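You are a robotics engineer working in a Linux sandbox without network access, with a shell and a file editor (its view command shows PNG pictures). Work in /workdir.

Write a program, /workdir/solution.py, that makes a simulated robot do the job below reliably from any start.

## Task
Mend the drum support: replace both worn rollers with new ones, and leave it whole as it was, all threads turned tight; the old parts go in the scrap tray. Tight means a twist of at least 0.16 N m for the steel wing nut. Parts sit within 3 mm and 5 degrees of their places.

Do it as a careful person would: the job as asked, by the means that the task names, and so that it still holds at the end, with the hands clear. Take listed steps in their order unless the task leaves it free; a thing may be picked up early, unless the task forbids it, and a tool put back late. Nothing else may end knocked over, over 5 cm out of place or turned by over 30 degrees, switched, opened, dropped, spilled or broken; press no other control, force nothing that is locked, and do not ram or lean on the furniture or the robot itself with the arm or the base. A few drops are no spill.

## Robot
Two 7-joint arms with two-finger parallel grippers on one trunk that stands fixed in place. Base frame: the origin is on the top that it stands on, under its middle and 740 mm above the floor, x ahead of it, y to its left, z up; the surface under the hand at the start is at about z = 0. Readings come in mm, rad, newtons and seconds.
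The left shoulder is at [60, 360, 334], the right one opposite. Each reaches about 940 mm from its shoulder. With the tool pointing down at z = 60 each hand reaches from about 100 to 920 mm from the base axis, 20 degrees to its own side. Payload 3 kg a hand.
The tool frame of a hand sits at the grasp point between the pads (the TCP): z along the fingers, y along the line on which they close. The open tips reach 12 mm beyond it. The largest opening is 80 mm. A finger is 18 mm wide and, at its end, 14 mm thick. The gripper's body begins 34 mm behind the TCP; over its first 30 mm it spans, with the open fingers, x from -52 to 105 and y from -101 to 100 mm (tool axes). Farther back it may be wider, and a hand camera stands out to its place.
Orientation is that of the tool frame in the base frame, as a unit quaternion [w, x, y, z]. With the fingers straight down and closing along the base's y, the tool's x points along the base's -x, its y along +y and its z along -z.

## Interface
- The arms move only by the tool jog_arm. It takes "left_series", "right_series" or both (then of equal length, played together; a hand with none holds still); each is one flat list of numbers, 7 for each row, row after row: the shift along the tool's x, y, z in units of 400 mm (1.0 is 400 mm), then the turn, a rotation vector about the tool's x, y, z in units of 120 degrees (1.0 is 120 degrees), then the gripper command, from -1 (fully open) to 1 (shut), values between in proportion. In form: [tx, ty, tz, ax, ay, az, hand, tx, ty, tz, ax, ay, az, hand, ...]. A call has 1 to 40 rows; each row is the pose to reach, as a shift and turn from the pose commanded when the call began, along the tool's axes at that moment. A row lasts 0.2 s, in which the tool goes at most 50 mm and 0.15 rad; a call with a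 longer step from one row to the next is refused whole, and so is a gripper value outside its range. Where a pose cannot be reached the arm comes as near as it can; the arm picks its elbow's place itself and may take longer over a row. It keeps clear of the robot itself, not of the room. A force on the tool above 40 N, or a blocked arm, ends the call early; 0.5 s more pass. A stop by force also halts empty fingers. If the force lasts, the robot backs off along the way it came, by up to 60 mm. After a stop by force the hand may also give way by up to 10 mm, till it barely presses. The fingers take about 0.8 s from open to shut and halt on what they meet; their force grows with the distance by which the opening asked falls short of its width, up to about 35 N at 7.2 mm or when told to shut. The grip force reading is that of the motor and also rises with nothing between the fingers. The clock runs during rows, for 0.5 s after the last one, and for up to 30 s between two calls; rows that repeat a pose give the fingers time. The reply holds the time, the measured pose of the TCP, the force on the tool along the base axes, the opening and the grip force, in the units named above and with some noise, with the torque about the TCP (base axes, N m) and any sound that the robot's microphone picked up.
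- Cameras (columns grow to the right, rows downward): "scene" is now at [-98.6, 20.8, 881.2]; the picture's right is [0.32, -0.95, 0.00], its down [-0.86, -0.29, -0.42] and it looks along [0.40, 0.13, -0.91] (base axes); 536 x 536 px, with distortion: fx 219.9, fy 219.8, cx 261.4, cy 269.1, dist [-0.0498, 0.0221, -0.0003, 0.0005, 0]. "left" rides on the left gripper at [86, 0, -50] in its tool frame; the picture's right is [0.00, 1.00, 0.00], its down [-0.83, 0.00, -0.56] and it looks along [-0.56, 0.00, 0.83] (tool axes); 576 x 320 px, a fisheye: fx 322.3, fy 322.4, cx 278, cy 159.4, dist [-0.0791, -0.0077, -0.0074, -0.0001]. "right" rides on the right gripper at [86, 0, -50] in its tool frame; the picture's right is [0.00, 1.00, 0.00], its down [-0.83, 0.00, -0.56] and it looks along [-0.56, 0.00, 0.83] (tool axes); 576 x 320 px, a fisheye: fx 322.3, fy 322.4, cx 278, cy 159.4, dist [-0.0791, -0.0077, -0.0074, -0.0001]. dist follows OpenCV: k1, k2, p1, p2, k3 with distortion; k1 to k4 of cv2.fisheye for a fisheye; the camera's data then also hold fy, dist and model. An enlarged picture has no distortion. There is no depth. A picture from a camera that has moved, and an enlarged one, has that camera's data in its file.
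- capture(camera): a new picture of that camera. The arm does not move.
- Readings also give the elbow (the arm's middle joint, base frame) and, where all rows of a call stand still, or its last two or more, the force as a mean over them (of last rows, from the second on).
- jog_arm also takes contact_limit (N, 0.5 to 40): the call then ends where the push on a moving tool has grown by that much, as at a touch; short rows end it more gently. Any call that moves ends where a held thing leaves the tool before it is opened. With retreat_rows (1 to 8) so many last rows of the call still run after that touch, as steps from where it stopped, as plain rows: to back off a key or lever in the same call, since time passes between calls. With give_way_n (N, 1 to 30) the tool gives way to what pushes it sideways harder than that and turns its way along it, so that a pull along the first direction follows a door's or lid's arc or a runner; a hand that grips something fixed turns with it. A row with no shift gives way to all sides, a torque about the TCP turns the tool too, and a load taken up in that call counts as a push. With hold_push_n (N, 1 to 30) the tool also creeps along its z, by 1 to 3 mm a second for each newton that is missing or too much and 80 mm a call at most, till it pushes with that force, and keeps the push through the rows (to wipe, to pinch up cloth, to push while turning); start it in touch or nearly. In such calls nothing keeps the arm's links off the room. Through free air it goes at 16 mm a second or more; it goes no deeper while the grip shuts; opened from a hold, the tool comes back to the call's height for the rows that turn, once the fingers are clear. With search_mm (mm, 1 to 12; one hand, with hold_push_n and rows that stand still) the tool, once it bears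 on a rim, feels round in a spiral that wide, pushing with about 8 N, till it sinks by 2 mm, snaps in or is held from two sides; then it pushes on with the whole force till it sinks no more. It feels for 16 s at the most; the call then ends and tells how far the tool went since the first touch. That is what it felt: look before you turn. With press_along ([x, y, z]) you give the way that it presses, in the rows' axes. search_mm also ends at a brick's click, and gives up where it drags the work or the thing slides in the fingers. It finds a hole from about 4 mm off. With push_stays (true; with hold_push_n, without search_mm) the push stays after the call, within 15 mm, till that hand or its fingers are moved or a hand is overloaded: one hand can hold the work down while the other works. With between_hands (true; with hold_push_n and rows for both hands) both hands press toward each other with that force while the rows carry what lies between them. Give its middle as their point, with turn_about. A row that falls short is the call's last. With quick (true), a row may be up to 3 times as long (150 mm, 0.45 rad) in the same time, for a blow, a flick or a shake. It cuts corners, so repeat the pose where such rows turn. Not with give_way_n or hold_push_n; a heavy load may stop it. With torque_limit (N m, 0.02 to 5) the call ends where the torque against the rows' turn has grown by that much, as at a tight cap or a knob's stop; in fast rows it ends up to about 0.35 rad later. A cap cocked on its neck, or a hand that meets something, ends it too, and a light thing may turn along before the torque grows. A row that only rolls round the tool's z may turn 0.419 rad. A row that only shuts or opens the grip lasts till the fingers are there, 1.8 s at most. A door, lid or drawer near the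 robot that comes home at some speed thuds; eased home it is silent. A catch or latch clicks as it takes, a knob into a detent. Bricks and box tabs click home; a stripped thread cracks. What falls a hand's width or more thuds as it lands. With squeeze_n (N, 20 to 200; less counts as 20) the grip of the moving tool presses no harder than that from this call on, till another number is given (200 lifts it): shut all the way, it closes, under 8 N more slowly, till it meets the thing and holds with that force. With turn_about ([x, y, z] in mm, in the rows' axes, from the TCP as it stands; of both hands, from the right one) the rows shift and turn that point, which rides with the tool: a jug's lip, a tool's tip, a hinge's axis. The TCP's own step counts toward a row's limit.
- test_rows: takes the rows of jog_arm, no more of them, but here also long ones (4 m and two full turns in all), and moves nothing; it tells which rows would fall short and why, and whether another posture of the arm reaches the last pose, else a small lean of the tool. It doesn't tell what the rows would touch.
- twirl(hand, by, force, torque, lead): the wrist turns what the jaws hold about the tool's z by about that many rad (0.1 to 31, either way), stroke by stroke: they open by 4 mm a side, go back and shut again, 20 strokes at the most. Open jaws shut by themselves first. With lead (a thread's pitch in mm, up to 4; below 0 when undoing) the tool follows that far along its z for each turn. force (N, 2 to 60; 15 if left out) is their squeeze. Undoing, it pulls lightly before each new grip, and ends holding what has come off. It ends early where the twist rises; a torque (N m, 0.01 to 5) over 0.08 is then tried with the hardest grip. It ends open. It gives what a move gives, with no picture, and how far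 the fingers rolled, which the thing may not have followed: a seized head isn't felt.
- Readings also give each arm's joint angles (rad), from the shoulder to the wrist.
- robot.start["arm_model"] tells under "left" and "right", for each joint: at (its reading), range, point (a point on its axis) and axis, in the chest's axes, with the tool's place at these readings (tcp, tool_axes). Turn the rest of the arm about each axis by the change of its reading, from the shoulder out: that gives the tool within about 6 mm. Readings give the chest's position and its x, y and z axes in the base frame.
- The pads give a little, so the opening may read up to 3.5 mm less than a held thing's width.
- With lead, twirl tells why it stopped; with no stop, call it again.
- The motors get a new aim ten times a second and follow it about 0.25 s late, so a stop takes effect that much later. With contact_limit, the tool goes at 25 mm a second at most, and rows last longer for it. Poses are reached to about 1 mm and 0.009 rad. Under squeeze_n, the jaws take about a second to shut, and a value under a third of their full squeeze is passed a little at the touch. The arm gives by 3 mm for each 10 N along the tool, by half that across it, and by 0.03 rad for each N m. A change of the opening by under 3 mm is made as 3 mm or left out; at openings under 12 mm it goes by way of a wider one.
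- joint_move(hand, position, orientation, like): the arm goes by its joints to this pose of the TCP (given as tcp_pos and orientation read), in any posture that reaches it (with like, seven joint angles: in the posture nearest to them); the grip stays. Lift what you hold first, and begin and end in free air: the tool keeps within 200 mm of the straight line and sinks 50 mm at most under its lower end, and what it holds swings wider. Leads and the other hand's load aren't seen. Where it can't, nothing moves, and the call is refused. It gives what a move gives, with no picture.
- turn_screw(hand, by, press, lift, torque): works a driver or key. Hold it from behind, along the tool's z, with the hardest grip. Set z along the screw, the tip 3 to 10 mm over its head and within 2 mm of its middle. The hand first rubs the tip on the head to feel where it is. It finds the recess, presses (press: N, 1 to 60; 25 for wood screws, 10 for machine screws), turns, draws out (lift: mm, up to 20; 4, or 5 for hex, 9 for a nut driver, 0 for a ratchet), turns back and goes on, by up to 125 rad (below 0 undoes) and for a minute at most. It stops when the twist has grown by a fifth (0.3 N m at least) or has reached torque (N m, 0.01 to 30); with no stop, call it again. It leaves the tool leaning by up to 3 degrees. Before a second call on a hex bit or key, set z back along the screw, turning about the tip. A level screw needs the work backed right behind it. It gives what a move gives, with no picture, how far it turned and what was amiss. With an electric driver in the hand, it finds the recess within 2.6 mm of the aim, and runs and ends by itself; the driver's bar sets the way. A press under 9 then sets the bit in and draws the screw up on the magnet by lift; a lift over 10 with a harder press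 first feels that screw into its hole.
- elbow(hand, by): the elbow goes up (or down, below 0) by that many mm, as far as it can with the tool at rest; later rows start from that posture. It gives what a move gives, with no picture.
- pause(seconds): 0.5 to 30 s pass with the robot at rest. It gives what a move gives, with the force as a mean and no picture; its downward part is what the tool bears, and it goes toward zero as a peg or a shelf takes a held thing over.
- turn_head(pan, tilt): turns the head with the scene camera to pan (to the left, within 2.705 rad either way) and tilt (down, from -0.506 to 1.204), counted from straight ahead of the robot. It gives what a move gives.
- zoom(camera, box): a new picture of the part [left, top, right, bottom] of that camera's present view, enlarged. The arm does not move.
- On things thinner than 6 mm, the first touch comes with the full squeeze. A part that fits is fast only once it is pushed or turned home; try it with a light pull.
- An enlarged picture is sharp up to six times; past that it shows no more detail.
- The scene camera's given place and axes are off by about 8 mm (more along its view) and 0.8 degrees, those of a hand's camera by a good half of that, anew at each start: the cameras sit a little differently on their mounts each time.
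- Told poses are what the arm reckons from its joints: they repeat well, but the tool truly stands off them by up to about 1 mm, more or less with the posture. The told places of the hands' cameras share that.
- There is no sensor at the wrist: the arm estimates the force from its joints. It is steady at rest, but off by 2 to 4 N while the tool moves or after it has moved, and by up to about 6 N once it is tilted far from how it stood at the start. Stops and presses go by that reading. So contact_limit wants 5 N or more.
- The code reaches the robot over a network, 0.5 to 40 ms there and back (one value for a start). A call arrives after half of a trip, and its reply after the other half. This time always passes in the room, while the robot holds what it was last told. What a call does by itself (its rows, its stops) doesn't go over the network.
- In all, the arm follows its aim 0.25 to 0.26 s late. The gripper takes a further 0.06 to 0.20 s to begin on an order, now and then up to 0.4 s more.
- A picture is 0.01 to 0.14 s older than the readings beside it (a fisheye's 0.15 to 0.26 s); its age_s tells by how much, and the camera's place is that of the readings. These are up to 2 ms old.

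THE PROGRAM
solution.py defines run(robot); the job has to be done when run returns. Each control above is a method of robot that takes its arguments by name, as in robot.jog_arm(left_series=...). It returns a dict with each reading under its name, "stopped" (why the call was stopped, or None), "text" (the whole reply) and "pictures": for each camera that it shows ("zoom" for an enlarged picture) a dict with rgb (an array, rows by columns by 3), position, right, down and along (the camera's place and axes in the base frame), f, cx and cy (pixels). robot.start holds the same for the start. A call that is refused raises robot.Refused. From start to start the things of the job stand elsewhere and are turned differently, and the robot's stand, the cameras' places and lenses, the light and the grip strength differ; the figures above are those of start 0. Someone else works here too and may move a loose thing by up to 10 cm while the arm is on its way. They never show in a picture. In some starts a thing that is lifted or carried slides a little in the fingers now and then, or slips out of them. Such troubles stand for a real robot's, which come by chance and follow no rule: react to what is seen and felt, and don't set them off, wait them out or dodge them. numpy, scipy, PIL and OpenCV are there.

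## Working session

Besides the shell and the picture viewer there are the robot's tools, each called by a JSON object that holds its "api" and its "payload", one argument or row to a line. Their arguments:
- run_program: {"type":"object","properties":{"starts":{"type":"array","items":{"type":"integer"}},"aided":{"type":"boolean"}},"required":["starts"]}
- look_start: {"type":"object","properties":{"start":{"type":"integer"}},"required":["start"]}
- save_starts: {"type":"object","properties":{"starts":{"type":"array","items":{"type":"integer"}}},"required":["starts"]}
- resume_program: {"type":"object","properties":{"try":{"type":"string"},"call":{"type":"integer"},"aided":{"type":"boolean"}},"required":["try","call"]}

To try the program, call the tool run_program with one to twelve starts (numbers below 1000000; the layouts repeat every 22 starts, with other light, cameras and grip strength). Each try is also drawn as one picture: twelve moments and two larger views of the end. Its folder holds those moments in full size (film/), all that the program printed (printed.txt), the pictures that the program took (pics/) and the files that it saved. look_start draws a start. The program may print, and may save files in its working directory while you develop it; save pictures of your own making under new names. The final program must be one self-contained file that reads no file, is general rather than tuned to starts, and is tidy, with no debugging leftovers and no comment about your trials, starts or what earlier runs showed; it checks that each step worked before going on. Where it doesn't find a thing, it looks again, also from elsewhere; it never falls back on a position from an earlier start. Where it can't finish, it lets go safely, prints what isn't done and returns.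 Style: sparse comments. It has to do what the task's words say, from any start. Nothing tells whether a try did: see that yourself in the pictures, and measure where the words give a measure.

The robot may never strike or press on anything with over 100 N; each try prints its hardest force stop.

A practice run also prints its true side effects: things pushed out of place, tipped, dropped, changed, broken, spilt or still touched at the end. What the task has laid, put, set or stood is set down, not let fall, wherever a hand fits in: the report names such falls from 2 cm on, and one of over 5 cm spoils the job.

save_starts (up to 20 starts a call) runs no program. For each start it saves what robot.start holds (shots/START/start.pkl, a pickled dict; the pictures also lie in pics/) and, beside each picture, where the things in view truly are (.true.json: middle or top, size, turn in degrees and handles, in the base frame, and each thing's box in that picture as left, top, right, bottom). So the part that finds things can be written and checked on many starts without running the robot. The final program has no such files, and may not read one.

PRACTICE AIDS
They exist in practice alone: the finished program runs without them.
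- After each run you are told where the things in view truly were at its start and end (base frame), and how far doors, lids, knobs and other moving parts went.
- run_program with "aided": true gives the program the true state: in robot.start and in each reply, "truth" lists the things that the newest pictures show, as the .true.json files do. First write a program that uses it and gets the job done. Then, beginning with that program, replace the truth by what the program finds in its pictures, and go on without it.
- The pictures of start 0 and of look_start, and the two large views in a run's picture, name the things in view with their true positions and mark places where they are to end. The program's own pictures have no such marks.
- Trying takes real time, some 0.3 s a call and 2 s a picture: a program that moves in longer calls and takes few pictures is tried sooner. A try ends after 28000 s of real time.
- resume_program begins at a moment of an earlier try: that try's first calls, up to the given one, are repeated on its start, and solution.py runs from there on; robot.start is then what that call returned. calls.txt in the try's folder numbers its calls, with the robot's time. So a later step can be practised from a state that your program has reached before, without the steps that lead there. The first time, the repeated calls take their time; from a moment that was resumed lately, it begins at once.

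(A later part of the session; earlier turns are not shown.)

```bash
cd /workdir; cat src/b_plan.py
```

```text
# ---------------------------------------------------------------- planning

class OutOfReach(Setback):
    """This arm has no clear way to the pose."""


class Room:
    """What is known of the table, and the ways for the arms among the things on it."""

    def __init__(self, arms):
        self.arms = arms
        self.support = self.tray = self.leaflet = None
        self.parts, self.trunk = [], trunk_solids()
        self.ground = np.zeros((0, 4))  # x, y, bare radius, distance from the table's edge
        self.snags = {arm: [] for arm in arms}  # poses that the hand did not get to
        self.random = np.random.default_rng(0)

    def other(self, arm):
        return self.arms[1 - self.arms.index(arm)]

    def off_shoulders(self, points):
        return np.min([flat_distance(points, arm.chain.shoulder) for arm in self.arms], 0)

    def mounted(self):
        return [part for part in self.parts if part.post is not None]

    def resting(self, ignore=()):
        """The parts that are at a known place."""
        loads = [arm.load for arm in self.arms]
        return [part for part in self.parts if not (part.lost or part in ignore or part in loads)]

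    def solids(self, ignore=()):
        solids = self.support.solids() + [thing.solid() for thing in (*self.resting(ignore), self.tray) if thing]
        return solids + [self.leaflet.solid(self.resting())] if self.leaflet else solids

    def move_tray(self, tray):
        for part in self.parts:
            if self.tray.holds(part.centre):
                part.place = tray.centre + spin(wrap(tray.yaw - self.tray.yaw, PI)) @ (part.place - self.tray.centre)
        self.tray = tray

    def check(self, arm, poses, body, solids):
        """Joint room and least gap for each pose."""
        room, balls = arm.chain.solve(poses)
        gap = np.full(len(poses), -99.0)
        live = room > 0
        if live.any():
            tcp, axes, balls = poses[live, None, :3], tool_axes(poses[live]), balls[live]
            points = tcp + (body[live] if body.ndim == 3 else body) @ axes.swapaxes(1, 2)
            tips = (self.support.tips() - tcp) @ axes
            gap[live] = np.min([clearance(solids + self.trunk, points), clearance([HAND_BODY], tips, 5),
                                clearance(solids, balls, 68), clearance(self.trunk, balls, 15)], 0)
        return room, gap

    def rank(self, arm, poses, opening, ignore=(), bonus=0.0, need=1.5):
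        """The poses that the hand can come down to, best first. Their rows may have further columns."""
        solids = self.solids(ignore)
        room, gap = self.check(arm, poses, hand_points(opening, 9), solids)
        for snag in self.snags[arm]:
            near = (np.abs(poses[:, :5] - snag) < (10, 10, 10, 0.35, 0.2)).all(1)
            gap[near] = np.minimum(gap[near], 5) - 2
        score = np.broadcast_to(bonus, len(poses)) - 1.5 * np.abs(poses[:, 3] - arm.pose[3])
        keep = (room > 0.06) & (gap > need)
        poses, room, gap, score = poses[keep], room[keep], gap[keep], score[keep]
        if not len(poses):
            return poses
        room_above, gap_above = self.check(arm, hover(poses), hand_points(np.max(opening), 25), solids)
        room = np.minimum(room, room_above)
        score = score + 3 * np.minimum(gap, 8) + 0.5 * np.minimum(gap, 30) + 0.3 * np.minimum(gap_above, 40)
        order = np.argsort(-score - 40 * np.minimum(room, 0.4))
        return poses[order][((room > 0.06) & (gap_above > 8))[order]]

    def way_gap(self, body, stops, ignore=()):
        """The least gap of points that ride with the tool through the stops, not counting an overlap they start with."""
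        poses = np.vstack([stops[0], *(between(a, b, 6, 0.1) for a, b in zip(stops, stops[1:]))])
        points = poses[:, None, :3] + body @ tool_axes(poses).swapaxes(1, 2)
        gaps = np.array([clearance([solid], points) for solid in self.solids(ignore)])
        return (gaps[:, 1:] - np.minimum(gaps[:, :1], 0)).min()

    def routes(self, arm, goal):
        """Clear ways from where the hand is to the goal, short ones first."""
        body = hand_points(arm.opening, 30)
        if arm.load:
            body = np.vstack([body, arm.load_points()])
        start, ends, partner = arm.pose, np.array([arm.pose, goal]), union(*self.other(arm).solids())
        # The robot itself keeps the arms apart, so a way need only be about as far from the other as its ends are.
        slack = max(0, 45 - self.check(arm, ends, body, [partner])[1].min())
        check = partial(self.check, arm, body=body, solids=[*self.solids(), lambda points: partner(points) + slack])
        room, gap = check(ends)
        gap[room <= 0] = 10

        def clear(*goals):
            stops = [start, *goals]
            poses = np.vstack([between(a, b, 25, 0.2) for a, b in zip(stops, stops[1:])])
            rooms, gaps = check(poses)
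            need = (gap - 3 + 0.1 * np.linalg.norm(poses[:, None, :3] - ends[:, :3], axis=2)).min(1)
            tight = ~((rooms > 0.02) & (gaps > np.minimum(need, 25)))
            return not tight[0 if room[0] > 0.02 else min(3, len(poses) - 1):].any()

        if clear(goal):
            yield [goal]
        for spread in (0.5, 1.0, 2.0):
            vias = start + (goal - start) * self.random.random((150, 5))
            vias += self.random.normal(size=(150, 5)) * (110, 110, 70, 0.3, 0) * spread
            vias[:, 2] = np.clip(vias[:, 2], min(start[2], goal[2]), 560)
            rooms, gaps = check(vias)
            vias = vias[(rooms > 0.15) & (gaps > 35)]
            for via in sorted(vias, key=lambda via: stride(start, via, 1, 0.01) + stride(via, goal, 1, 0.01))[:25]:
                if clear(via, goal):
                    yield [via, goal]
        for z in (330, 420):
            high = [at_height(start, max(z, start[2])), at_height(goal, max(z, goal[2])), goal]
            if clear(*high):
                yield high

    def travel(self, arm, poses, opening=None):
        """Bring the hand over the first of the poses that the robot can reach, and return that pose."""
        if arm.pose[2] < CRUISE - 3:
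            arm.move(hover(arm.pose), step=20)
        arm.raise_elbow()
        tried = []
        for pose in poses:
            if len(tried) == 8:
                break
            if any(stride(pose, other, 15, 0.3) < 1 for other in tried):
                continue
            tried.append(pose)
            for _, goals in zip(range(2), self.routes(arm, hover(pose))):
                if arm.in_reach([*goals, pose]):
                    arm.parked = False
                    if not arm.move(*goals, opening=opening, rest=2):
                        raise Setback(f"the {arm.name} arm was stopped on its way: {arm.stopped}")
                    arm.trim()
                    return np.array(pose)
        raise OutOfReach(f"the {arm.name} arm finds no way to its next place")

    def park(self, arm):
        """Lift the hand out of the other's way and out of the head's sight."""
        if arm.parked:
            return
        spots = self.ground[np.abs(flat_distance(self.ground, arm.chain.shoulder) - 385) < 25]
        partner = self.other(arm).chain.shoulder
        apart = np.minimum(flat_distance(spots, self.support.centre), flat_distance(spots, partner))
        azimuth = arm.chain.azimuth(spots)
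        order = np.argsort(-apart - 6 * np.minimum(spots[:, 3], 170) + 900 * np.maximum(np.abs(azimuth) - 1, 0))
        poses = np.column_stack([spots[:, :2], np.full(len(spots), 500), azimuth, np.zeros(len(spots))])
        self.travel(arm, poses[order])
        arm.parked = True

    def engage(self, arm):
        self.park(self.other(arm))

    def bare_spots(self, outline, arms):
        """Places on the table that these arms reach and where the outline has room, best first."""
        ground = self.ground
        spots = ground[(ground[:, 2] > 30) & (ground[:, 3] > 90) & (self.off_shoulders(ground) > 260)]
        strain = {arm: np.abs(flat_distance(spots, arm.chain.shoulder) - 550) - 175 for arm in self.arms}
        worst = np.max([strain[arm] for arm in arms], 0)
        shared = np.max(list(strain.values()), 0)[worst < 80] < 0
        places, worst = spots[worst < 80, :3] * (1, 1, 0), worst[worst < 80]
        outlines = places[:, None] + outline
        space = clearance(self.solids() + self.trunk, outlines)
        if self.leaflet:
            space = np.minimum(space, clearance([self.leaflet.solid()], outlines) - 40)
        away = flat_distance(places, self.support.centre)
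        score = 5 * np.minimum(space, 60) - away - 80 * shared - 6 * np.maximum(worst, 0)
        chosen = []
        for i in np.argsort(-score):
            if space[i] > 18 and len(chosen) < 50 and all(flat_distance(places[i], place) > 30 for place in chosen):
                under = ground[flat_distance(outlines[i, :, None], ground).argmin(1)]
                if under[:, 2].min() > 0 and under[:, 3].min() > 45:
                    chosen.append(places[i])
        return chosen


def stances(place, kind, yaws=None):
    """Poses of the hand in which it holds a standing part of that kind with its foot at place."""
    yaws = np.arange(-5.0, 5.0, PI / 24) if yaws is None else np.array(yaws, float)
    points = place + UP * kind.grip + heading(yaws) * 3 * kind.lean
    return np.column_stack([points, yaws, np.full(len(yaws), kind.lean)])


def footing(pose, kind):
    """The place that a stance belongs to."""
    return pose[:3] - UP * kind.grip - heading(pose[3]) * 3 * pose[4]


def outlooks(point, height, ahead, leeway):
    """Poses in which the hand's camera sees the point, best from so far ahead; and how far each is off that."""
    yaw, back, side = grid(np.arange(-5.0, 5.0, PI / 8), np.arange(0, leeway, 25), span(leeway, 30)).T
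    places = at_height(point, height) - heading(yaw) * (ahead + back)[:, None] - heading(yaw + PI / 2) * side[:, None]
    return np.column_stack([places, yaw, 0 * yaw]), np.hypot(back, side)


def turns_of(yaws, period):
    """The yaws that equal one of those but for the period."""
    yaws = np.add.outer(wrap(np.array(yaws), period), period * np.arange(-3, 4)).ravel()
    return yaws[np.abs(yaws) < 5.2]


def righting(part, yaw, lean):
    """The lean that brings a held part nearest to upright, and the tilt that is then left."""
    turn = np.arctan2(-heading(yaw) @ part.crest, part.crest[2])
    if part.kind.round:
        turn = min(turn, turn - np.sign(turn) * PI, key=lambda turn: abs(lean + turn - np.clip(lean + turn, *LEANS)))
    elif part.kind is NUT and abs(turn) > 1.85:
        turn -= np.sign(turn) * PI / 2  # too far for one go: first onto the side of its hub
    end = np.clip(lean + turn, *LEANS)
    return end, abs(lean + turn - end)


def rough_grips(part):
    """Ways to take a part however it lies: rows of pose, opening and merit."""
    kind, axis, points = part.kind, part.crest, part.points()
    if kind is BAR:
        anchors = grid([0, -25, 25], [0], [15 if part.axes[2, 2] > 0.3 else 8])
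        yaws = np.array([part.yaw])
    else:
        anchors = grid([0], [0], [6, 15] if kind is NUT else [kind.height / 2, kind.height - 2.5][:1 + part.standing])
        yaws = (part.yaw + FLAT if part.standing else math.atan2(axis[1], axis[0])) + np.arange(12) * PI / 12
    sweep = grid([-7, 0, 7], span(44, 1), [-4, 2, 9])
    solid, floor, rows = part.solid(), max(points[:, 2].min(), 0), []
    for yaw, lean in grid(wrap(np.concatenate([yaws, yaws + PI])), [LEANS[0], 0, 0.3, 0.6, LEANS[1]]):
        axes = tool_axes([0, 0, 0, yaw, lean])
        side = axes[:, 1]
        skew = abs(axis @ side)
        merit = -40 * righting(part, yaw, lean)[1] - 150 * min(skew, 0.3) - 200 * skew * (1 - skew) - 4 * abs(lean)
        if kind is NUT:
            merit -= 20 * max(abs(math.sin(2 * math.acos(min(abs(part.axes[:, 0] @ side), 1)))) - 0.7, 0)
        for anchor, depth, aside in product(anchors, (4, 8), [0] if kind is BAR else [0, -5, 5]):
            tcp = part.place + part.axes @ anchor - depth * axes[:, 2] + aside * heading(yaw)
            tcp[2] = max(tcp[2], floor + 2 + 12 * math.cos(lean) + 9 * abs(math.sin(lean)))
            inside = sweep[solid(tcp + sweep @ axes.T) < 0.3, 1]
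            if len(inside) > 8:
                width = np.ptp(inside) + 1
                short = 0 if kind is BAR else np.ptp(points @ side) - width
                middle = tcp + side * (inside.min() + inside.max()) / 2
                worth = merit - 2 * min(short, 8) - 2 * depth - 3 * abs(aside) - 0.1 * abs(anchor[0]) - 0.5 * anchor[2]
                rows += [(*middle, each, lean, min(width + spare, 80), worth)
                         for spare in (18, 8) for each in turns_of([yaw], 2 * PI)]
    return np.array(rows).reshape(-1, 7)
```

```bash
cd /workdir; cat src/d_hands.py
```

```text
# ---------------------------------------------------------------- handling

class Hands:
    """Taking, carrying and placing the parts."""

    def __init__(self, room, eyes):
        self.room, self.eyes = room, eyes

    # ---- taking hold

    def grip_poses(self, arm, part, kind, ignore=()):
        """Poses for holding a standing part in the usual way, best first."""
        yaws = None if kind.round else turns_of([part.yaw + FLAT, part.yaw - FLAT] if kind is NUT else [part.yaw], PI)
        below = self.room.mounted() if part.post is not None and not kind.lean else []
        return self.room.rank(arm, stances(part.place, kind, yaws), kind.opening, [part, *below, *ignore],
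                              need=4 if part.post is None else 1.5)

    def can_take(self, arm, part, kind, ignore=()):
        return part.standing and len(self.grip_poses(arm, part, kind, ignore)) > 0

    @staticmethod
    def confirm_load(arm):
        kind = arm.load.kind
        if arm.stopped or abs(arm.width - kind.width) > 2.5:
            raise Setback(f"the {kind.name} is not safe in the hand: {arm.stopped or 'it has turned in the jaws'}")

    def close_on(self, arm, part, pose, width, play):
        """Come down to the pose and shut the jaws on a part of about that width."""
        opening = arm.opening
        part.lost, part.done = True, False
        if arm.feel_down(pose[2], step=4, limit=8):
            self.room.snags[arm].append(pose)
            raise Setback(f"the hand met something on its way down to the {part.kind.name}")
        arm.grip(0)
        if abs(arm.width - width) > play or arm.width < 2.5:
            arm.grip(opening)
            raise Setback(f"the jaws missed the {part.kind.name}")
        part.lost = False

    def grasp(self, arm, part, pose):
        kind = part.kind
        self.close_on(arm, part, pose, kind.width, 2.5)
        askew = pose[3] - part.yaw
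        square = wrap(askew - FLAT, PI / 4) if kind is NUT else wrap(askew, PI) * (kind is BAR)
        part.stand(footing(pose, kind), part.yaw + square)
        arm.attach(part)

    @staticmethod
    def lift(arm, **options):
        """Raise the held part clear of everything."""
        part = arm.load
        hang = -(arm.load_points() @ arm.aim_axes[2]).min()
        clear = at_height(arm.pose, max(hover(arm.pose)[2], STUD_TOP + 14 + hang))
        if not arm.move(clear, step=8 if part.post is not None else 15, **options):
            raise Setback(f"the {part.kind.name} does not come up: {arm.stopped}")
        part.post = None

    def take(self, arm, part, kind):
        self.room.engage(arm)
        if part.post is None:
            self.take_loose(arm, part, kind)
        elif kind is NUT:
            self.unscrew(arm, part)
        else:
            part.place = at_height(arm.support.post(part.post), part.place[2])
            pose = self.room.travel(arm, self.grip_poses(arm, part, kind), kind.opening)
            arm.move(at_height(pose, pose[2] + 24), step=12)
            self.grasp(arm, part, pose)
        self.lift(arm)
        self.confirm_load(arm)

    def take_loose(self, arm, part, kind):
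        for _ in range(4):
            poses = self.grip_poses(arm, part, kind)
            try:
                pose = self.room.travel(arm, poses, kind.opening)
            except OutOfReach:
                self.room.snags[arm].extend(poses[:24:2])
                raise
            place, yaw = part.place.copy(), part.yaw
            for play in (24, 6):
                if not self.eyes.spot(arm, part, play):
                    part.lost = True
                    raise Setback(f"the {kind.name} is not where it was")
                turned = 0 if kind.round else wrap(part.yaw - yaw, PI)
                if flat_distance(part.place, place) > 12 or abs(turned) > 0.2:
                    break
                aim = stances(part.place, kind, [pose[3] + turned])[0]
                arm.move(at_height(aim, arm.pose[2]), at_height(aim, part.place[2] + kind.height + 32), step=20, rest=2)
            else:
                return self.grasp(arm, part, aim)
        raise Setback(f"the {kind.name} does not keep still")

    def rough_ways(self, arm, part, ignore=()):
        """Clear ways to take a part however it lies: the pose, the opening, and a pose to draw it out to."""
        room, rows = self.room, rough_grips(part)
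        slides = np.vstack([np.zeros(3), *(ring(radius, 0, 8) for radius in (12, 25, 40))]) + 2 * UP
        for row in room.rank(arm, rows, rows[:, 5], ignore, rows[:, 6])[:30]:
            pose, opening = row[:5], row[5]
            if room.way_gap(hand_points(opening, 9), [hover(pose), pose], ignore) > 1:
                body = np.vstack([hand_points(opening - 8, 12), (part.points() - pose[:3]) @ tool_axes(pose)])
                for out in pose + np.pad(slides, ((0, 0), (0, 2))):
                    if room.way_gap(body, [at_height(pose, out[2]), out, hover(out)], [part, *ignore]) > -2:
                        yield pose, opening, out
                        break

    def take_rough(self, arm, part):
        """True if this arm has taken the part."""
        for _, (pose, opening, out) in zip(range(6), self.rough_ways(arm, part)):
            self.room.engage(arm)
            try:
                self.room.travel(arm, [pose], opening)
            except OutOfReach:
                continue
            arm.move(at_height(pose, min(arm.pose[2], max(pose[2], part.points()[:, 2].max()) + 25)), step=15)
            self.close_on(arm, part, pose, opening / 2, opening / 2 - 1)
            arm.attach(part)
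            arm.move(at_height(pose, out[2]), out, step=5)
            self.lift(arm)
            return True
        return False

    def tip_back(self, arm, bar):
        """Pinch a bar that lies on its side till it stands on edge, and tip it onto its foot. True if tried."""
        room, way = self.room, -unit(bar.axes[:, 2] * (1, 1, 0))
        if clearance(room.solids([bar]), bar.points() + 25 * way) < 2:
            return False
        pinches = [at_height(bar.place + bar.axes @ (x, 0, 2.5), 20) for x in (-55, 55)]
        poses = np.array([(*pinch, yaw, 0) for pinch in pinches for yaw in turns_of([bar.yaw], PI)])
        openings = [25, 20, 16, 12, 0, 0, 0, 0, 12, 20, 28, 36, 44, 44, 44, 44]
        pushes = [0, 0, 0, 0, 0, 0, 0, 0, 6, 13, 20, 27, 34, 37, 40, 43]
        rises = np.interp(range(16), (0, 4, 7, 13), (0, 7, 8, 12))
        sweep = np.outer(pushes, [*way, 0, 0]) + np.outer(rises, [*UP, 0, 0])
        for pose in room.rank(arm, poses, 44, [bar]):
            if room.way_gap(hand_points(44, 9), [pose, pose + sweep[-1]], [bar]) > 2:
                room.engage(arm)
                room.travel(arm, [pose], 44)
                arm.move(at_height(pose, 50), step=15)
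                bar.place, bar.lost = bar.place + 15 * way, True
                if not arm.feel_down(pose[2], step=4, limit=8):
                    arm.play(pose + sweep, openings)
                self.release(arm, 44)
                return True
        return False

    def drag(self, arm, part):
        """Press the shut fingertips on a part that they cannot close on, and draw it into the open. True if tried."""
        room, points = self.room, part.points()
        pulls = ring(45, 0, 16)
        spaces = clearance(room.solids([part]) + room.trunk, points + pulls[:, None] + 2 * UP)
        top = points[points[:, 2] > points[:, 2].max() - 2].mean(0)
        yaw, lean, aside = grid(np.arange(-5.0, 5.0, PI / 24), [0, 0.3, 0.6], [0, -4, 4]).T
        poses = np.column_stack([top + heading(yaw) * aside[:, None], yaw, lean])
        poses[:, :3] -= 12 * tool_axes(poses)[..., 2]
        poses = room.rank(arm, poses, 0, [part], -25 * lean - np.abs(aside))
        for pull in np.pad(pulls[np.argsort(-spaces)][:(spaces > 10).sum()], ((0, 0), (0, 2))):
            for pose in poses[:10]:
                body = np.vstack([hand_points(0, 12), (points + 2 * UP - pose[:3]) @ tool_axes(pose)])
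                if room.way_gap(body, [pose, pose + pull], [part]) > -2:
                    room.engage(arm)
                    room.travel(arm, [pose], 0)
                    arm.move(at_height(pose, pose[2] + 20), step=15)
                    part.lost = True
                    if arm.feel_down(pose[2] - 12):
                        part.place = part.place + pull[:3]
                        down = (arm.aim_axes.T @ -UP).tolist()
                        arm.move(arm.pose + pull, step=3, hold_push_n=8, press_along=down)
                    self.release(arm, 0)
                    return True
        return False

    # ---- letting go

    @staticmethod
    def release(arm, opening):
        arm.load = None
        arm.grip(opening)
        arm.move(at_height(arm.pose, arm.pose[2] + 24), step=8)
        arm.move(at_height(arm.pose, max(CRUISE, arm.pose[2])))

    @staticmethod
    def lower(arm, z):
        """Lower the held part till it bears. Return how far above z that was."""
        for _ in range(4):
            before = arm.pose[2]
            if not arm.feel_down(z - 5) or arm.pose[2] < z + 2.5 or arm.pose[2] > before - 2.2:
                break
            arm.move(at_height(arm.pose, arm.pose[2] + 1.5))
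        arm.stopped = None
        return arm.tcp[2] - z

    def set_down(self, arm, pose, floor, opening):
        part = arm.load
        if not arm.move(at_height(pose, arm.pose[2]), at_height(pose, pose[2] + 36), step=20):
            raise Setback(f"the {part.kind.name} met something on its way down")
        high = self.lower(arm, pose[2])
        part.place, part.axes = arm.carried(pose)
        if part.standing and high > 10:
            self.room.ground[flat_distance(self.room.ground, part.place) < 45, 2] = 0
            raise Setback(f"something lies under the {part.kind.name}")
        part.lost = not part.standing or abs(high) > 6
        if not part.lost:
            part.stand(at_height(part.place, floor), part.yaw)
        self.release(arm, opening)

    def set_aside(self, arm, takers=()):
        """Put the held part on a bare spot, as near to upright as can be, where the takers (arm, kind) can have it."""
        room, part = self.room, arm.load
        kind, yaw = part.kind, arm.pose[3]
        part.place, part.axes = arm.carried(arm.pose)
        lean = arm.pose[4] if part.standing else righting(part, *arm.pose[3:])[0]
        opening = min(80, max(kind.opening, arm.width + 16))
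        axes = tool_axes([0, 0, 0, 0, lean])
        load, hand = arm.load_points() @ axes.T, hand_points(arm.width, 20) @ axes.T
        foot = at_height((load.min(0) + load.max(0)) / 2, min(load[:, 2].min(), hand[:, 2].min()))
        along, doubts = yaw + wrap(room.support.yaw - yaw, PI), 0
        choices = [[along], [yaw], [yaw + 0.8], [yaw - 0.8]] if kind is BAR else [np.arange(-5.0, 5.0, PI / 24)]
        for yaws in np.array(choices):
            outline = np.vstack([ring(kind.reach + 12 * (not part.standing), 10), 10 * UP])
            if kind is BAR:
                outline = ((load - foot) * (1, 1 if part.crest @ part.axes[:, 2] > 0.7 else 4, 1)) @ spin(yaws[0]).T
            for spot in room.bare_spots(outline, [arm, *(taker for taker, _ in takers)]):
                poses = np.column_stack([spot - spin(yaws) @ foot, yaws, np.full(len(yaws), lean)])
                poses = room.rank(arm, poses, opening)
                if not len(poses):
                    continue
                there = Part(kind, spot, part.yaw + poses[0, 3] - yaw)
                if not all(self.can_take(taker, there, way) for taker, way in takers):
                    continue
                try:
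                    pose = room.travel(arm, poses[:1])
                except OutOfReach:
                    continue
                patch = spot + np.vstack([outline * (1, 1, 0), grid(span(36, 6), span(36, 6), [0])])
                if doubts == 5 or self.eyes.is_bare(arm, patch):
                    return self.set_down(arm, pose, 0.0, opening)
                doubts += 1
        raise Trouble(f"there is no room on the table for the {kind.name}")

    def free(self, arm):
        """Put down safely whatever the hand holds, and take the hand out from among the things."""
        part = arm.load
        if part:
            for _ in range(2):
                if arm.load and part.post is None:
                    with suppress(Trouble):
                        self.lift(arm, contact_limit=12)  # the jaws may have shut on a post instead
                        self.set_aside(arm)
            if arm.load:
                self.lower(arm, 15)
                part.place, part.axes = arm.carried(arm.pose)
                self.release(arm, min(80, max(part.kind.opening, arm.width + 12)))
            part.lost = True
        if arm.pose[2] < CRUISE - 3:
            arm.move(hover(arm.pose), step=10)

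    # ---- putting parts on the posts

    def thread(self, arm, place, seat, yaw):
        """Lower the held part over the post at place till its foot is at seat."""
        part = arm.load
        for _ in range(3):
            self.eyes.held(arm)
            lean = np.clip(righting(part, *arm.pose[3:])[0], arm.pose[4] - 0.3, arm.pose[4] + 0.3)
            pose = np.array([0, 0, 0, yaw, lean])
            pose[:3] = place - arm.carried(pose)[0]
            goal, top = pose[2] + seat, pose[2] + STUD_TOP + 5
            arm.move(at_height(pose, max(arm.pose[2], top)), at_height(pose, top), step=8)
            for feels in range(4):
                self.confirm_load(arm)
                high = self.lower(arm, goal)
                self.confirm_load(arm)
                if abs(high) < (3.5 if part.kind is NUT else 5.5):
                    return
                if feels < 3:
                    arm.play([arm.pose] * 3, 0, hold_push_n=7, search_mm=5, press_along=(arm.aim_axes.T @ -UP).tolist())
                    arm.move(np.array([*arm.pose[:2], arm.pose[2] + 1, *pose[3:]]))
            arm.move(at_height(arm.pose, top + 12), step=8, rest=2)
            arm.trim()
        raise Setback(f"the {part.kind.name} does not go on")

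    def put_on(self, arm, part, post):
        room, kind = self.room, part.kind
        place = arm.support.post(post)
        there = Part(kind, place + UP * kind.seat, arm.support.yaw, post)
        poses = self.grip_poses(arm, there, kind)
        if kind is BAR:
            flipped = np.cos(part.yaw + poses[:, 3] - arm.pose[3] - there.yaw) < 0
            poses = poses[np.argsort(flipped, kind="stable")]
        pose = room.travel(arm, poses)
        self.thread(arm, place, kind.seat, pose[3])
        part.stand(there.place, there.yaw)
        part.post, part.done = post, True
        self.release(arm, kind.opening)

    # ---- the wing nuts

    def roll_range(self, arm, place):
        """The widest run of yaws through which the hand can turn over a post."""
        poses = stances(at_height(place, NUT.seat), NUT, np.arange(-5.2, 5.2, 0.05))
        room, gap = self.room.check(arm, poses, hand_points(60, 25), self.room.solids(self.room.mounted()))
        good = np.concatenate([[0], (room > 0.1) & (gap > 5), [0]])
        runs = np.flatnonzero(np.diff(good)).reshape(-1, 2)
        if not len(runs):
            return np.zeros(2)
        first, end = runs[np.diff(runs).argmax()]
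        return poses[[first, end - 1], 3]

    def over_nut(self, arm, place, grip_yaw, opening=None):
        """Go over a post at that yaw or its opposite. Return the pose, and where a half turn through it begins."""
        low, high = self.roll_range(arm, place)
        starts = np.arange(low, high - PI, 0.02)
        into = (grip_yaw - starts) % PI
        margin = np.minimum(starts - low, high - PI - starts)
        scores = np.minimum(margin, 0.4) + np.minimum(into, 1.7) - 3 * np.maximum(into - 2.9, 0)
        order = np.argsort(-scores)
        pose = self.room.travel(arm, stances(place, NUT, (starts + into)[order]), opening)
        return pose, starts[order][np.abs((starts + into)[order] - pose[3]) < 0.01][0]

    def turn_nut(self, arm, yaw, **options):
        """Roll the hand to yaw, following the thread. True if nothing stopped it."""
        nut, before = arm.load, arm.pose[3]
        free = arm.move(arm.pose + (yaw - before) * np.array([0, 0, THREAD_PITCH / (2 * PI), 1, 0]), **options)
        turned = arm.pose[3] - before
        nut.stand(nut.place + UP * turned * THREAD_PITCH / (2 * PI), nut.yaw + turned)
        return free

    def swing_back(self, arm, yaw):
        """Let go of the nut, roll to yaw and grip it again."""
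        pose = stances(arm.load.place, NUT, [yaw])[0]
        rows = np.vstack([arm.pose, between(arm.pose, pose, 5, 0.4)])
        half = len(rows) // 2 + 1
        openings = [56] * (len(rows) - half + 1) + [0]
        if not (arm.play(rows[:half], 56) and arm.play([*rows[half:], pose, pose], openings)):
            raise Setback("the hand was stopped at a wing nut")
        self.confirm_load(arm)
        arm.attach(arm.load)

    def unscrew(self, arm, nut):
        nut.place = at_height(arm.support.post(nut.post), nut.place[2])
        pose, start = self.over_nut(arm, nut.place, nut.yaw + FLAT, 56)
        arm.move(at_height(pose, pose[2] + 24), step=12)
        self.grasp(arm, nut, pose)
        for stroke in range(20):
            if nut.place[2] > NUT.seat + 7:
                pose, z = arm.pose, arm.tcp[2]
                arm.move(at_height(pose, pose[2] + 4), rest=2)
                if arm.tcp[2] - z > 2.2:
                    return
                arm.move(pose)
            if stroke:
                self.swing_back(arm, start)
            self.turn_nut(arm, start + PI, turn=0.39 if stroke else 0.2, torque_limit=1.2)
        raise Setback("a wing nut does not come off")

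    def screw_on(self, arm, nut, post):
        place = arm.support.post(post)
        grip = arm.support.yaw + arm.pose[3] - nut.yaw
        pose, start = self.over_nut(arm, place + UP * NUT.seat, grip)
        self.thread(arm, place, NUT.seat + 9, pose[3])
        nut.stand(place + UP * (NUT.seat + 9), arm.support.yaw)
        nut.post, stalls = post, 0
        while nut.place[2] > NUT.seat - 3 and stalls < 3:
            left = nut.place[2] - NUT.seat
            if self.turn_nut(arm, start, turn=0.39 if left > 1.6 else 0.06, torque_limit=0.8):
                self.confirm_load(arm)
                self.swing_back(arm, start + PI)
            elif nut.place[2] < NUT.seat + 1:
                nut.done = True
                return self.release(arm, 56)
            else:
                stalls += 1
        raise Setback("a wing nut does not come tight")

    # ---- the scrap tray

    def tray_poses(self, arm, kind):
        """Poses for standing a roller, held in that way, in a free end of the tray."""
        tray = self.room.tray
        inside = [part for part in self.room.resting() if tray.holds(part.centre)]
        offsets = [-38, -34, -30, 30, 34, 38] if inside else [-35, 35]
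        spots = tray.centre + grid(offsets, [0], [Tray.FLOOR]) @ spin(tray.yaw).T
        space = clearance([tray.solid()] + [part.solid() for part in inside], spots[:, None] + WORN.shape.points)
        poses = [stances(spot, kind, np.arange(-5.0, 5.0, PI / 36)) for spot in spots]
        space = np.repeat(space, len(poses[0]))
        roomy = space > 2
        return self.room.rank(arm, np.vstack(poses)[roomy], WORN.width + 8, bonus=3 * np.minimum(space[roomy], 8))

    def into_tray(self, arm, kind):
        room, part = self.room, arm.load
        for _ in range(4):
            tray = room.tray
            pose = room.travel(arm, self.tray_poses(arm, kind))
            if not self.eyes.spot_tray(self.eyes.cameras.capture(arm)):
                self.set_aside(arm, [(arm, kind)])
                return self.eyes.visit_tray()
            if flat_distance(room.tray.centre, tray.centre) < 2 and abs(wrap(room.tray.yaw - tray.yaw, PI)) < 0.03:
                self.eyes.held(arm)
                pose[:3] += footing(pose, kind) - arm.carried(pose)[0]
                self.set_down(arm, pose, Tray.FLOOR, WORN.width + 8)
                part.done = not part.lost
                return
        raise Setback("the scrap tray does not keep still")
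```

```bash
cd /workdir; cat src/e_job.py; cat dev/trace.py dev/corners.py dev/ed.py
```

```text
# ---------------------------------------------------------------- the job

Step = namedtuple("Step", "text action")


class Job:
    def __init__(self, robot):
        self.room = Room([Arm(robot, "left"), Arm(robot, "right")])
        self.eyes = Eyes(robot, self.room)
        self.hands = Hands(self.room, self.eyes)
        self.worker, self.checked = None, False
        self.worn, self.fittings = [], []

    def prepare(self):
        room, eyes = self.room, self.eyes
        eyes.survey()
        far, near = sorted(room.arms, key=lambda arm: -flat_distance(room.support.centre, arm.chain.shoulder))
        eyes.first_look(far)
        eyes.gauge(far)
        eyes.align(far.support)
        yaws = eyes.gauge(near)
        support = room.support = near.support
        nuts = [Part(NUT, support.post(i) + UP * NUT.seat, yaws[i], i) for i in (0, 1)]
        bar = Part(BAR, support.centre + UP * BAR.seat, support.yaw, 0.5)
        sleeves = [Part(SLEEVE, support.post(i) + UP * SLEEVE.seat, 0.0, i) for i in (0, 1)]
        self.worn = [Part(WORN, support.post(i) + UP * WORN.seat, 0.0, i) for i in (0, 1)]
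        new = [Part(NEW, place) for place in eyes.rollers]
        room.parts = [*nuts, bar, *sleeves, *self.worn, *new]
        self.fittings = [*zip(new, (0, 1)), *zip(sleeves, (0, 1)), (bar, 0.5), *zip(nuts, (0, 1))]
        eyes.visit_tray()
        self.worker = max(room.arms, key=lambda arm: self.fitness(arm, new))

    def fitness(self, arm, new):
        """How much of the job this arm can do alone."""
        hands, posts = self.hands, [self.room.support.post(i) for i in (0, 1)]
        turns = min(np.ptp(hands.roll_range(arm, post)) for post in posts) > 1.25 * PI
        fetches = sum(hands.can_take(arm, part, NEW) for part in new)
        scraps = len(hands.tray_poses(arm, upright(WORN))) > 0
        return 100 * turns + fetches + 2 * scraps - flat_distance(np.array(posts), arm.chain.shoulder).max() / 300

    def taker(self, part):
        """The arm that is to put the part in its place, and the way in which it holds it."""
        if part.kind is not WORN:
            return self.worker, part.kind
        arms = self.worker, self.room.other(self.worker)
        ways = [(arm, WORN._replace(lean=lean)) for lean in (0.0, 0.42) for arm in arms]
        return next((way for way in ways if len(self.hands.tray_poses(*way))), ways[0])

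    # ---- steps

    def remove(self, part):
        taker = self.taker(part)
        self.hands.take(self.worker, part, part.kind)
        self.hands.set_aside(self.worker, [taker])

    def shift(self, part, depth=0):
        """Move a loose part to where its taker can have it, turning it toward upright."""
        hands, taker = self.hands, self.taker(part)
        arms = taker[0], self.room.other(taker[0])
        for arm in arms:
            for kind in (upright(part.kind), part.kind):
                if hands.can_take(arm, part, kind):
                    hands.take(arm, part, kind)
                    return hands.set_aside(arm, [taker])
        on_side = part.kind is BAR and part.axes[2, 2] < 0.3 and part.points()[:, 2].max() < 33
        if on_side and any(hands.tip_back(arm, part) for arm in arms):
            return self.eyes.inspect(part, part.centre, 16)
        for arm in arms:
            if hands.take_rough(arm, part):
                hands.set_aside(arm, [taker])
                part.lost = True
                return self.eyes.inspect(part, part.centre, 16)
        if part.kind is WORN and self.room.tray.holds(part.centre):
            part.done = True
        elif not self.make_room(part, depth):
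            if part.kind in (WORN, NEW) or not any(hands.drag(arm, part) for arm in arms):
                raise Trouble(f"no hand can get at the {part.kind.name}")

    def make_room(self, part, depth):
        """Move away what keeps the hands from a part. False if that would not help."""
        room = self.room
        near = [other for other in room.resting([part]) if other.solid()(part.points()).min() < 70]
        mounted = sorted(room.mounted(), key=lambda other: -other.place[2])
        groups = [[other] for other in near if other.post is None and depth < 2]
        if set(near) & set(mounted):
            groups.append(near + mounted)
        for group in groups:
            if any(next(self.hands.rough_ways(arm, part, group), None) for arm in room.arms):
                if len(group) > 1:
                    self.remove(mounted[0])
                else:
                    self.shift(group[0], depth + 1)
                return True
        return False

    def scrap(self, part):
        arm, kind = self.taker(part)
        if not self.hands.can_take(arm, part, kind):
            return self.shift(part)
        self.hands.take(arm, part, kind)
        self.hands.into_tray(arm, kind)

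    def fit(self, part, post):
        hands, arm, kind = self.hands, self.worker, part.kind
        if not hands.can_take(arm, part, kind):
            arm, there = self.room.other(arm), Part(kind, self.room.support.post(post) + UP * kind.seat, 0.0, post)
            if not (kind is NEW and hands.can_take(arm, part, kind) and hands.can_take(arm, there, kind)):
                return self.shift(part)
        hands.take(arm, part, kind)
        if kind is NUT:
            hands.screw_on(arm, part, post)
        else:
            hands.put_on(arm, part, post)

    def check(self):
        """Look over the finished work."""
        room, eyes = self.room, self.eyes
        if not (eyes.whole(self.worker) or eyes.whole(room.other(self.worker))):
            raise Trouble("the support does not look as it should")
        for part in self.worn:
            arm = eyes.visit_tray()
            if part.standing and not eyes.spot(arm, part, 12):
                eyes.find(part)
            part.done = room.tray.holds(part.centre)
        self.checked = all(part.done for part in self.worn)

    def steps(self):
        """What is still to do, in its order."""
        room = self.room
        for part in room.parts:
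            if part.lost:
                yield Step(f"find the {part.kind.name}", partial(self.eyes.find, part))
            elif part.post is None and not part.done and (part.place[2] > 1 or not part.standing):
                yield Step(f"stand the {part.kind.name} on the table", partial(self.shift, part))
        lowest = min([part.place[2] for part in room.mounted() if not part.done], default=np.inf)
        for part in sorted(room.mounted(), key=lambda part: -part.place[2]):
            if not part.done or part.place[2] > lowest + 3:
                yield Step(f"take off the {part.kind.name}", partial(self.remove, part))
        for part in self.worn:
            if not part.done:
                yield Step("put the worn roller in the scrap tray", partial(self.scrap, part))
        for part, post in self.fittings:
            if not part.done:
                yield Step(f"fit the {part.kind.name}", partial(self.fit, part, post))
        if not self.checked:
            yield Step("check the work", self.check)

    def work(self):
        self.prepare()
        setbacks = 0
        for _ in range(70):
            step = next(self.steps(), None)
            if step is None:
                return
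            print("Next:", step.text)
            try:
                step.action()
            except Setback as setback:
                print("Setback:", setback)
                setbacks += 1
                if setbacks == 14:
                    break
                for arm in self.room.arms * 2:
                    with suppress(Setback):
                        self.hands.free(arm)
        raise Trouble("too much has gone wrong")

    def withdraw(self):
        for action in (self.hands.free, self.room.park):
            for arm in self.room.arms:
                try:
                    action(arm)
                except Trouble as trouble:
                    print("While withdrawing:", trouble)


def run(robot):
    job = Job(robot)
    try:
        job.work()
        print("The drum support is mended.")
    except (Trouble, robot.Refused) as trouble:
        print(f"Stopped: {trouble}.")
        print("Not done:", "; ".join(step.text for step in job.steps()) if job.fittings else "the whole job")
    if job.room.support:
        job.withdraw()


# ================================================================ practice tracing
import json, pickle, time as _time
LOG, _STATE = [], {}
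NAMES = {"wing nut": "steel wing nut", "tie bar": "tie bar", "sleeve": "spacer sleeve", "worn roller": "worn roller", "new roller": "new roller"}
_log = open('trace.txt', 'w')
def say(*a):
    print(*a, file=_log, flush=True)
def R(x, n=1):
    return np.round(np.asarray(x, float), n).tolist()

class Spy:
    def __init__(self, robot):
        self._r, self.start, self.Refused, self.n, self.truth, self.pics = robot, robot.start, robot.Refused, 0, {}, 0
    def __getattr__(self, name):
        f = getattr(self._r, name)
        def call(**k):
            self.n += 1
            try:
                r = f(**k)
            except self.Refused as e:
                say('  REFUSED', self.n, name, e); raise
            if r.get('truth'): self.truth = r['truth']
            elif r.get('pictures'): self.truth = []
            if r.get('stopped') and not ("on the row's line" in r['stopped'] or 'torque grew' in r['stopped']): say('  stop', self.n, r['stopped'][:150])
            if name == 'test_rows' and 'fall short' in r['text']: say('  test', self.n, r['text'][:160])
            for line in r.get('text', '').split('\n'):
                if any(w in line for w in ('sound', 'heard', 'thud', 'crack', 'click')): say('  SOUND', self.n, line[:120])
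            if 'torque_limit' in k and r.get('stopped'): say('  torque', r['left_wrist_torque'][2], r['right_wrist_torque'][2], r['stopped'][:18])
            return r
        return call

def truth_of(kind, near):
    T = [t for t in (SPY.truth or []) if t['name'] == NAMES[kind.name] and 'centre' in t]
    return min(T, key=lambda t: np.linalg.norm(np.array(t['centre']) - near), default=None)

def versus(part):
    t = truth_of(part.kind, part.centre)
    own = f"{R(part.centre)} tilt {math.degrees(math.acos(min(1, part.axes[2, 2]))):.0f}"
    return own + (f" err {R(part.centre - t['centre'])} true tilt {t['tilt']}" if t else '')

def wrap_method(cls, name, after):
    f = cls.__dict__[name]; static = isinstance(f, staticmethod); f = f.__func__ if static else f
    def g(*a, **k):
        r = f(*a, **k); after(r, *a, **k); return r
    setattr(cls, name, staticmethod(g) if static else g)

def wrap_function(name, after):
    f = globals()[name]
    def g(*a, **k):
        r = f(*a, **k); after(r, *a, **k); return r
    globals()[name] = g

def _view(r, self, picture, arm):
    if 'SPY' in globals() and hasattr(self, 'first'):
        LOG.append(dict(n=SPY.n, arm=arm and arm.name, tcp=arm and arm.tcp.tolist(), axes=arm and arm.axes.tolist(), width=arm and arm.width, error=self.errors.get(arm, np.zeros(6)).tolist(), truth=SPY.truth))
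        json.dump(LOG, open('log.json', 'w'))
wrap_method(Cameras, 'view', _view)
wrap_function('locate', lambda r, views, sw, *a: say('  locate', sw[0][0], round(r[0], 2), R(r[1][:2], 0), round(math.degrees(r[2]))))
wrap_function('calibrate', lambda r, *a: say('  calibrate', SPY.n, R(r[0].centre), R(r[1][:3]), R(np.degrees(r[1][3:]), 2), round(r[2], 2)))
wrap_function('match', lambda r, *a, **k: _STATE.update(score=round(r[0][0], 2)))
wrap_function('tinted', lambda r, *a, **k: _STATE.update(tint=round(float(r), 2)))
wrap_function('fit_edges', lambda r, *a, **k: _STATE.update(edges=round(r[1], 2)))
wrap_method(Eyes, 'gauge', lambda r, s, arm: say('  nut yaws', R(np.degrees(wrap(np.array(r) - arm.support.yaw, PI)))))
wrap_method(Eyes, 'spot_tray', lambda r, s, *a: say('  tray', SPY.n, r, _STATE.get('score'), R(s.room.tray.centre[:2]), round(math.degrees(s.room.tray.yaw), 1)))
wrap_method(Eyes, 'spot', lambda r, s, arm, part, play: say('  spot', SPY.n, r, _STATE['score'], _STATE['tint'], versus(part)))
wrap_method(Eyes, 'held', lambda r, s, arm: say('  held', SPY.n, _STATE['score'], R((arm.load.place - arm.aim) @ spin(arm.pose[3]) + UP * arm.load.kind.grip), versus(arm.load)))
wrap_method(Eyes, 'is_bare', lambda r, *a: r or say('  NOT BARE', SPY.n))
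wrap_method(Eyes, 'whole', lambda r, *a: say('  whole', SPY.n, r, _STATE['edges'], _STATE['tint']))
wrap_method(Eyes, 'examine', lambda r, s, views, part, c, play, pitch: say('  examine', SPY.n, len(views), R(c, 0), 'credit', round(r[0], 2), R(r[2] + r[1] @ part.kind.shape.middle, 0), 'tilt', round(math.degrees(math.acos(min(1, r[1][2, 2]))))))
wrap_method(Eyes, 'inspect', lambda r, s, part, *a: say('  inspect', SPY.n, r, versus(part), 'post', part.post))
wrap_method(Hands, 'lower', lambda r, arm, z: say('  lower', SPY.n, round(r, 1)))
wrap_method(Hands, 'close_on', lambda r, s, arm, part, pose, *a: say('  closed', SPY.n, arm.name, R(pose, 2), arm.width))
wrap_method(Hands, 'screw_on', lambda r, s, arm, nut, post: say('  tight at', SPY.n, round(nut.place[2], 2)))
_print, _run = print, run
def print(*a, **k):
    if 'file' in k: return _print(*a, **k)
    say(SPY.n, *a)
    if a[0] != 'Next:': _print(SPY.n, *a)
def run(robot):
    global SPY
    SPY = Spy(robot)
    return (globals().get('experiment') or _run)(SPY)

# ================================================================ practice: leave parts right against obstacles
CORNER_MOST, CORNER_CHANCE = 5, 0.75
_set_aside, _cornered = Hands.set_aside, []
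def _corner(self, arm, takers=()):
    room, part = self.room, arm.load
    rng = _STATE.setdefault('rng', np.random.default_rng(int(abs(SPY.start['left_tcp_pos'][0]) * 10) + 1))
    part.place, part.axes = arm.carried(arm.pose)
    if part in _cornered or len(_cornered) >= CORNER_MOST or not part.standing or rng.random() > CORNER_CHANCE:
        _cornered.append(part) if part not in _cornered and len(_cornered) > 99 else None
        return _set_aside(self, arm, takers)
    kind = part.kind
    half = {'wing nut': 11, 'sleeve': 10.5, 'tie bar': 14}.get(kind.name, 29)
    for _ in range(60):
        what = rng.choice(['leaflet', 'leaflet', 'support', 'tray'] if kind is not BAR else ['support'])
        if what == 'leaflet':
            yaw = room.leaflet.yaw; place = room.leaflet.foot + spin(yaw) @ (rng.uniform(-200, 200), rng.uniform(-8, 6) - half * 0.6, 50)
        elif what == 'support':
            yaw = room.support.yaw; place = room.support.centre + spin(yaw) @ (rng.uniform(-90, 90), rng.choice([-38 - half - 2, 72 + half + 2]), 22)
        else:
            yaw = room.tray.yaw; place = room.tray.centre + spin(yaw) @ (rng.uniform(-60, 60), rng.choice([-1, 1]) * (58 + half + 1), 36)
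        yaws = turns_of([yaw + arm.pose[3] - part.yaw], PI) if kind is BAR else np.arange(-5.0, 5.0, PI / 24)
        poses = np.array([[*(place - arm.carried(np.array([0, 0, 0, y, arm.pose[4]]))[0]), y, arm.pose[4]] for y in yaws])
        wide = min(80, arm.width + 8)
        poses = room.rank(arm, poses, wide)
        if not len(poses) or min([flat_distance(place, p.place) - p.kind.reach for p in room.resting() if p.post is None], default=99) < kind.reach + 30:
            continue
        try:
            pose = room.travel(arm, poses[:3])
        except OutOfReach:
            continue
        arm.move(pose, step=10)
        _cornered.append(part)
        say('  CORNER', SPY.n, kind.name, what, R(place, 0))
        self.release(arm, wide)
        part.place, part.lost = place, True
        raise Setback('cornered')
    return _set_aside(self, arm, takers)
Hands.set_aside = _corner
wrap_method(Hands, 'drag', lambda r, s, arm, part: say('  DRAG', SPY.n, r, arm.name))
def sub(f,a,b,n=1):
    f={'A':'src/a_core.py','B':'src/b_arms.py','P':'src/b_plan.py','V':'src/c_view.py','C':'src/c_tint.py','E':'src/c_eyes.py','H':'src/d_hands.py','J':'src/e_job.py','T':'dev/trace.py'}.get(f,f)
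    s=open(f).read(); assert s.count(a)==n,(f,a,s.count(a)); open(f,'w').write(s.replace(a,b))
def cut(f,a,z,b):
    f={'A':'src/a_core.py','B':'src/b_arms.py','P':'src/b_plan.py','V':'src/c_view.py','C':'src/c_tint.py','E':'src/c_eyes.py','H':'src/d_hands.py','J':'src/e_job.py','T':'dev/trace.py'}.get(f,f)
    s=open(f).read(); i=s.index(a); j=s.index(z,i+1) if z else len(s); open(f,'w').write(s[:i]+b+s[j:])
```

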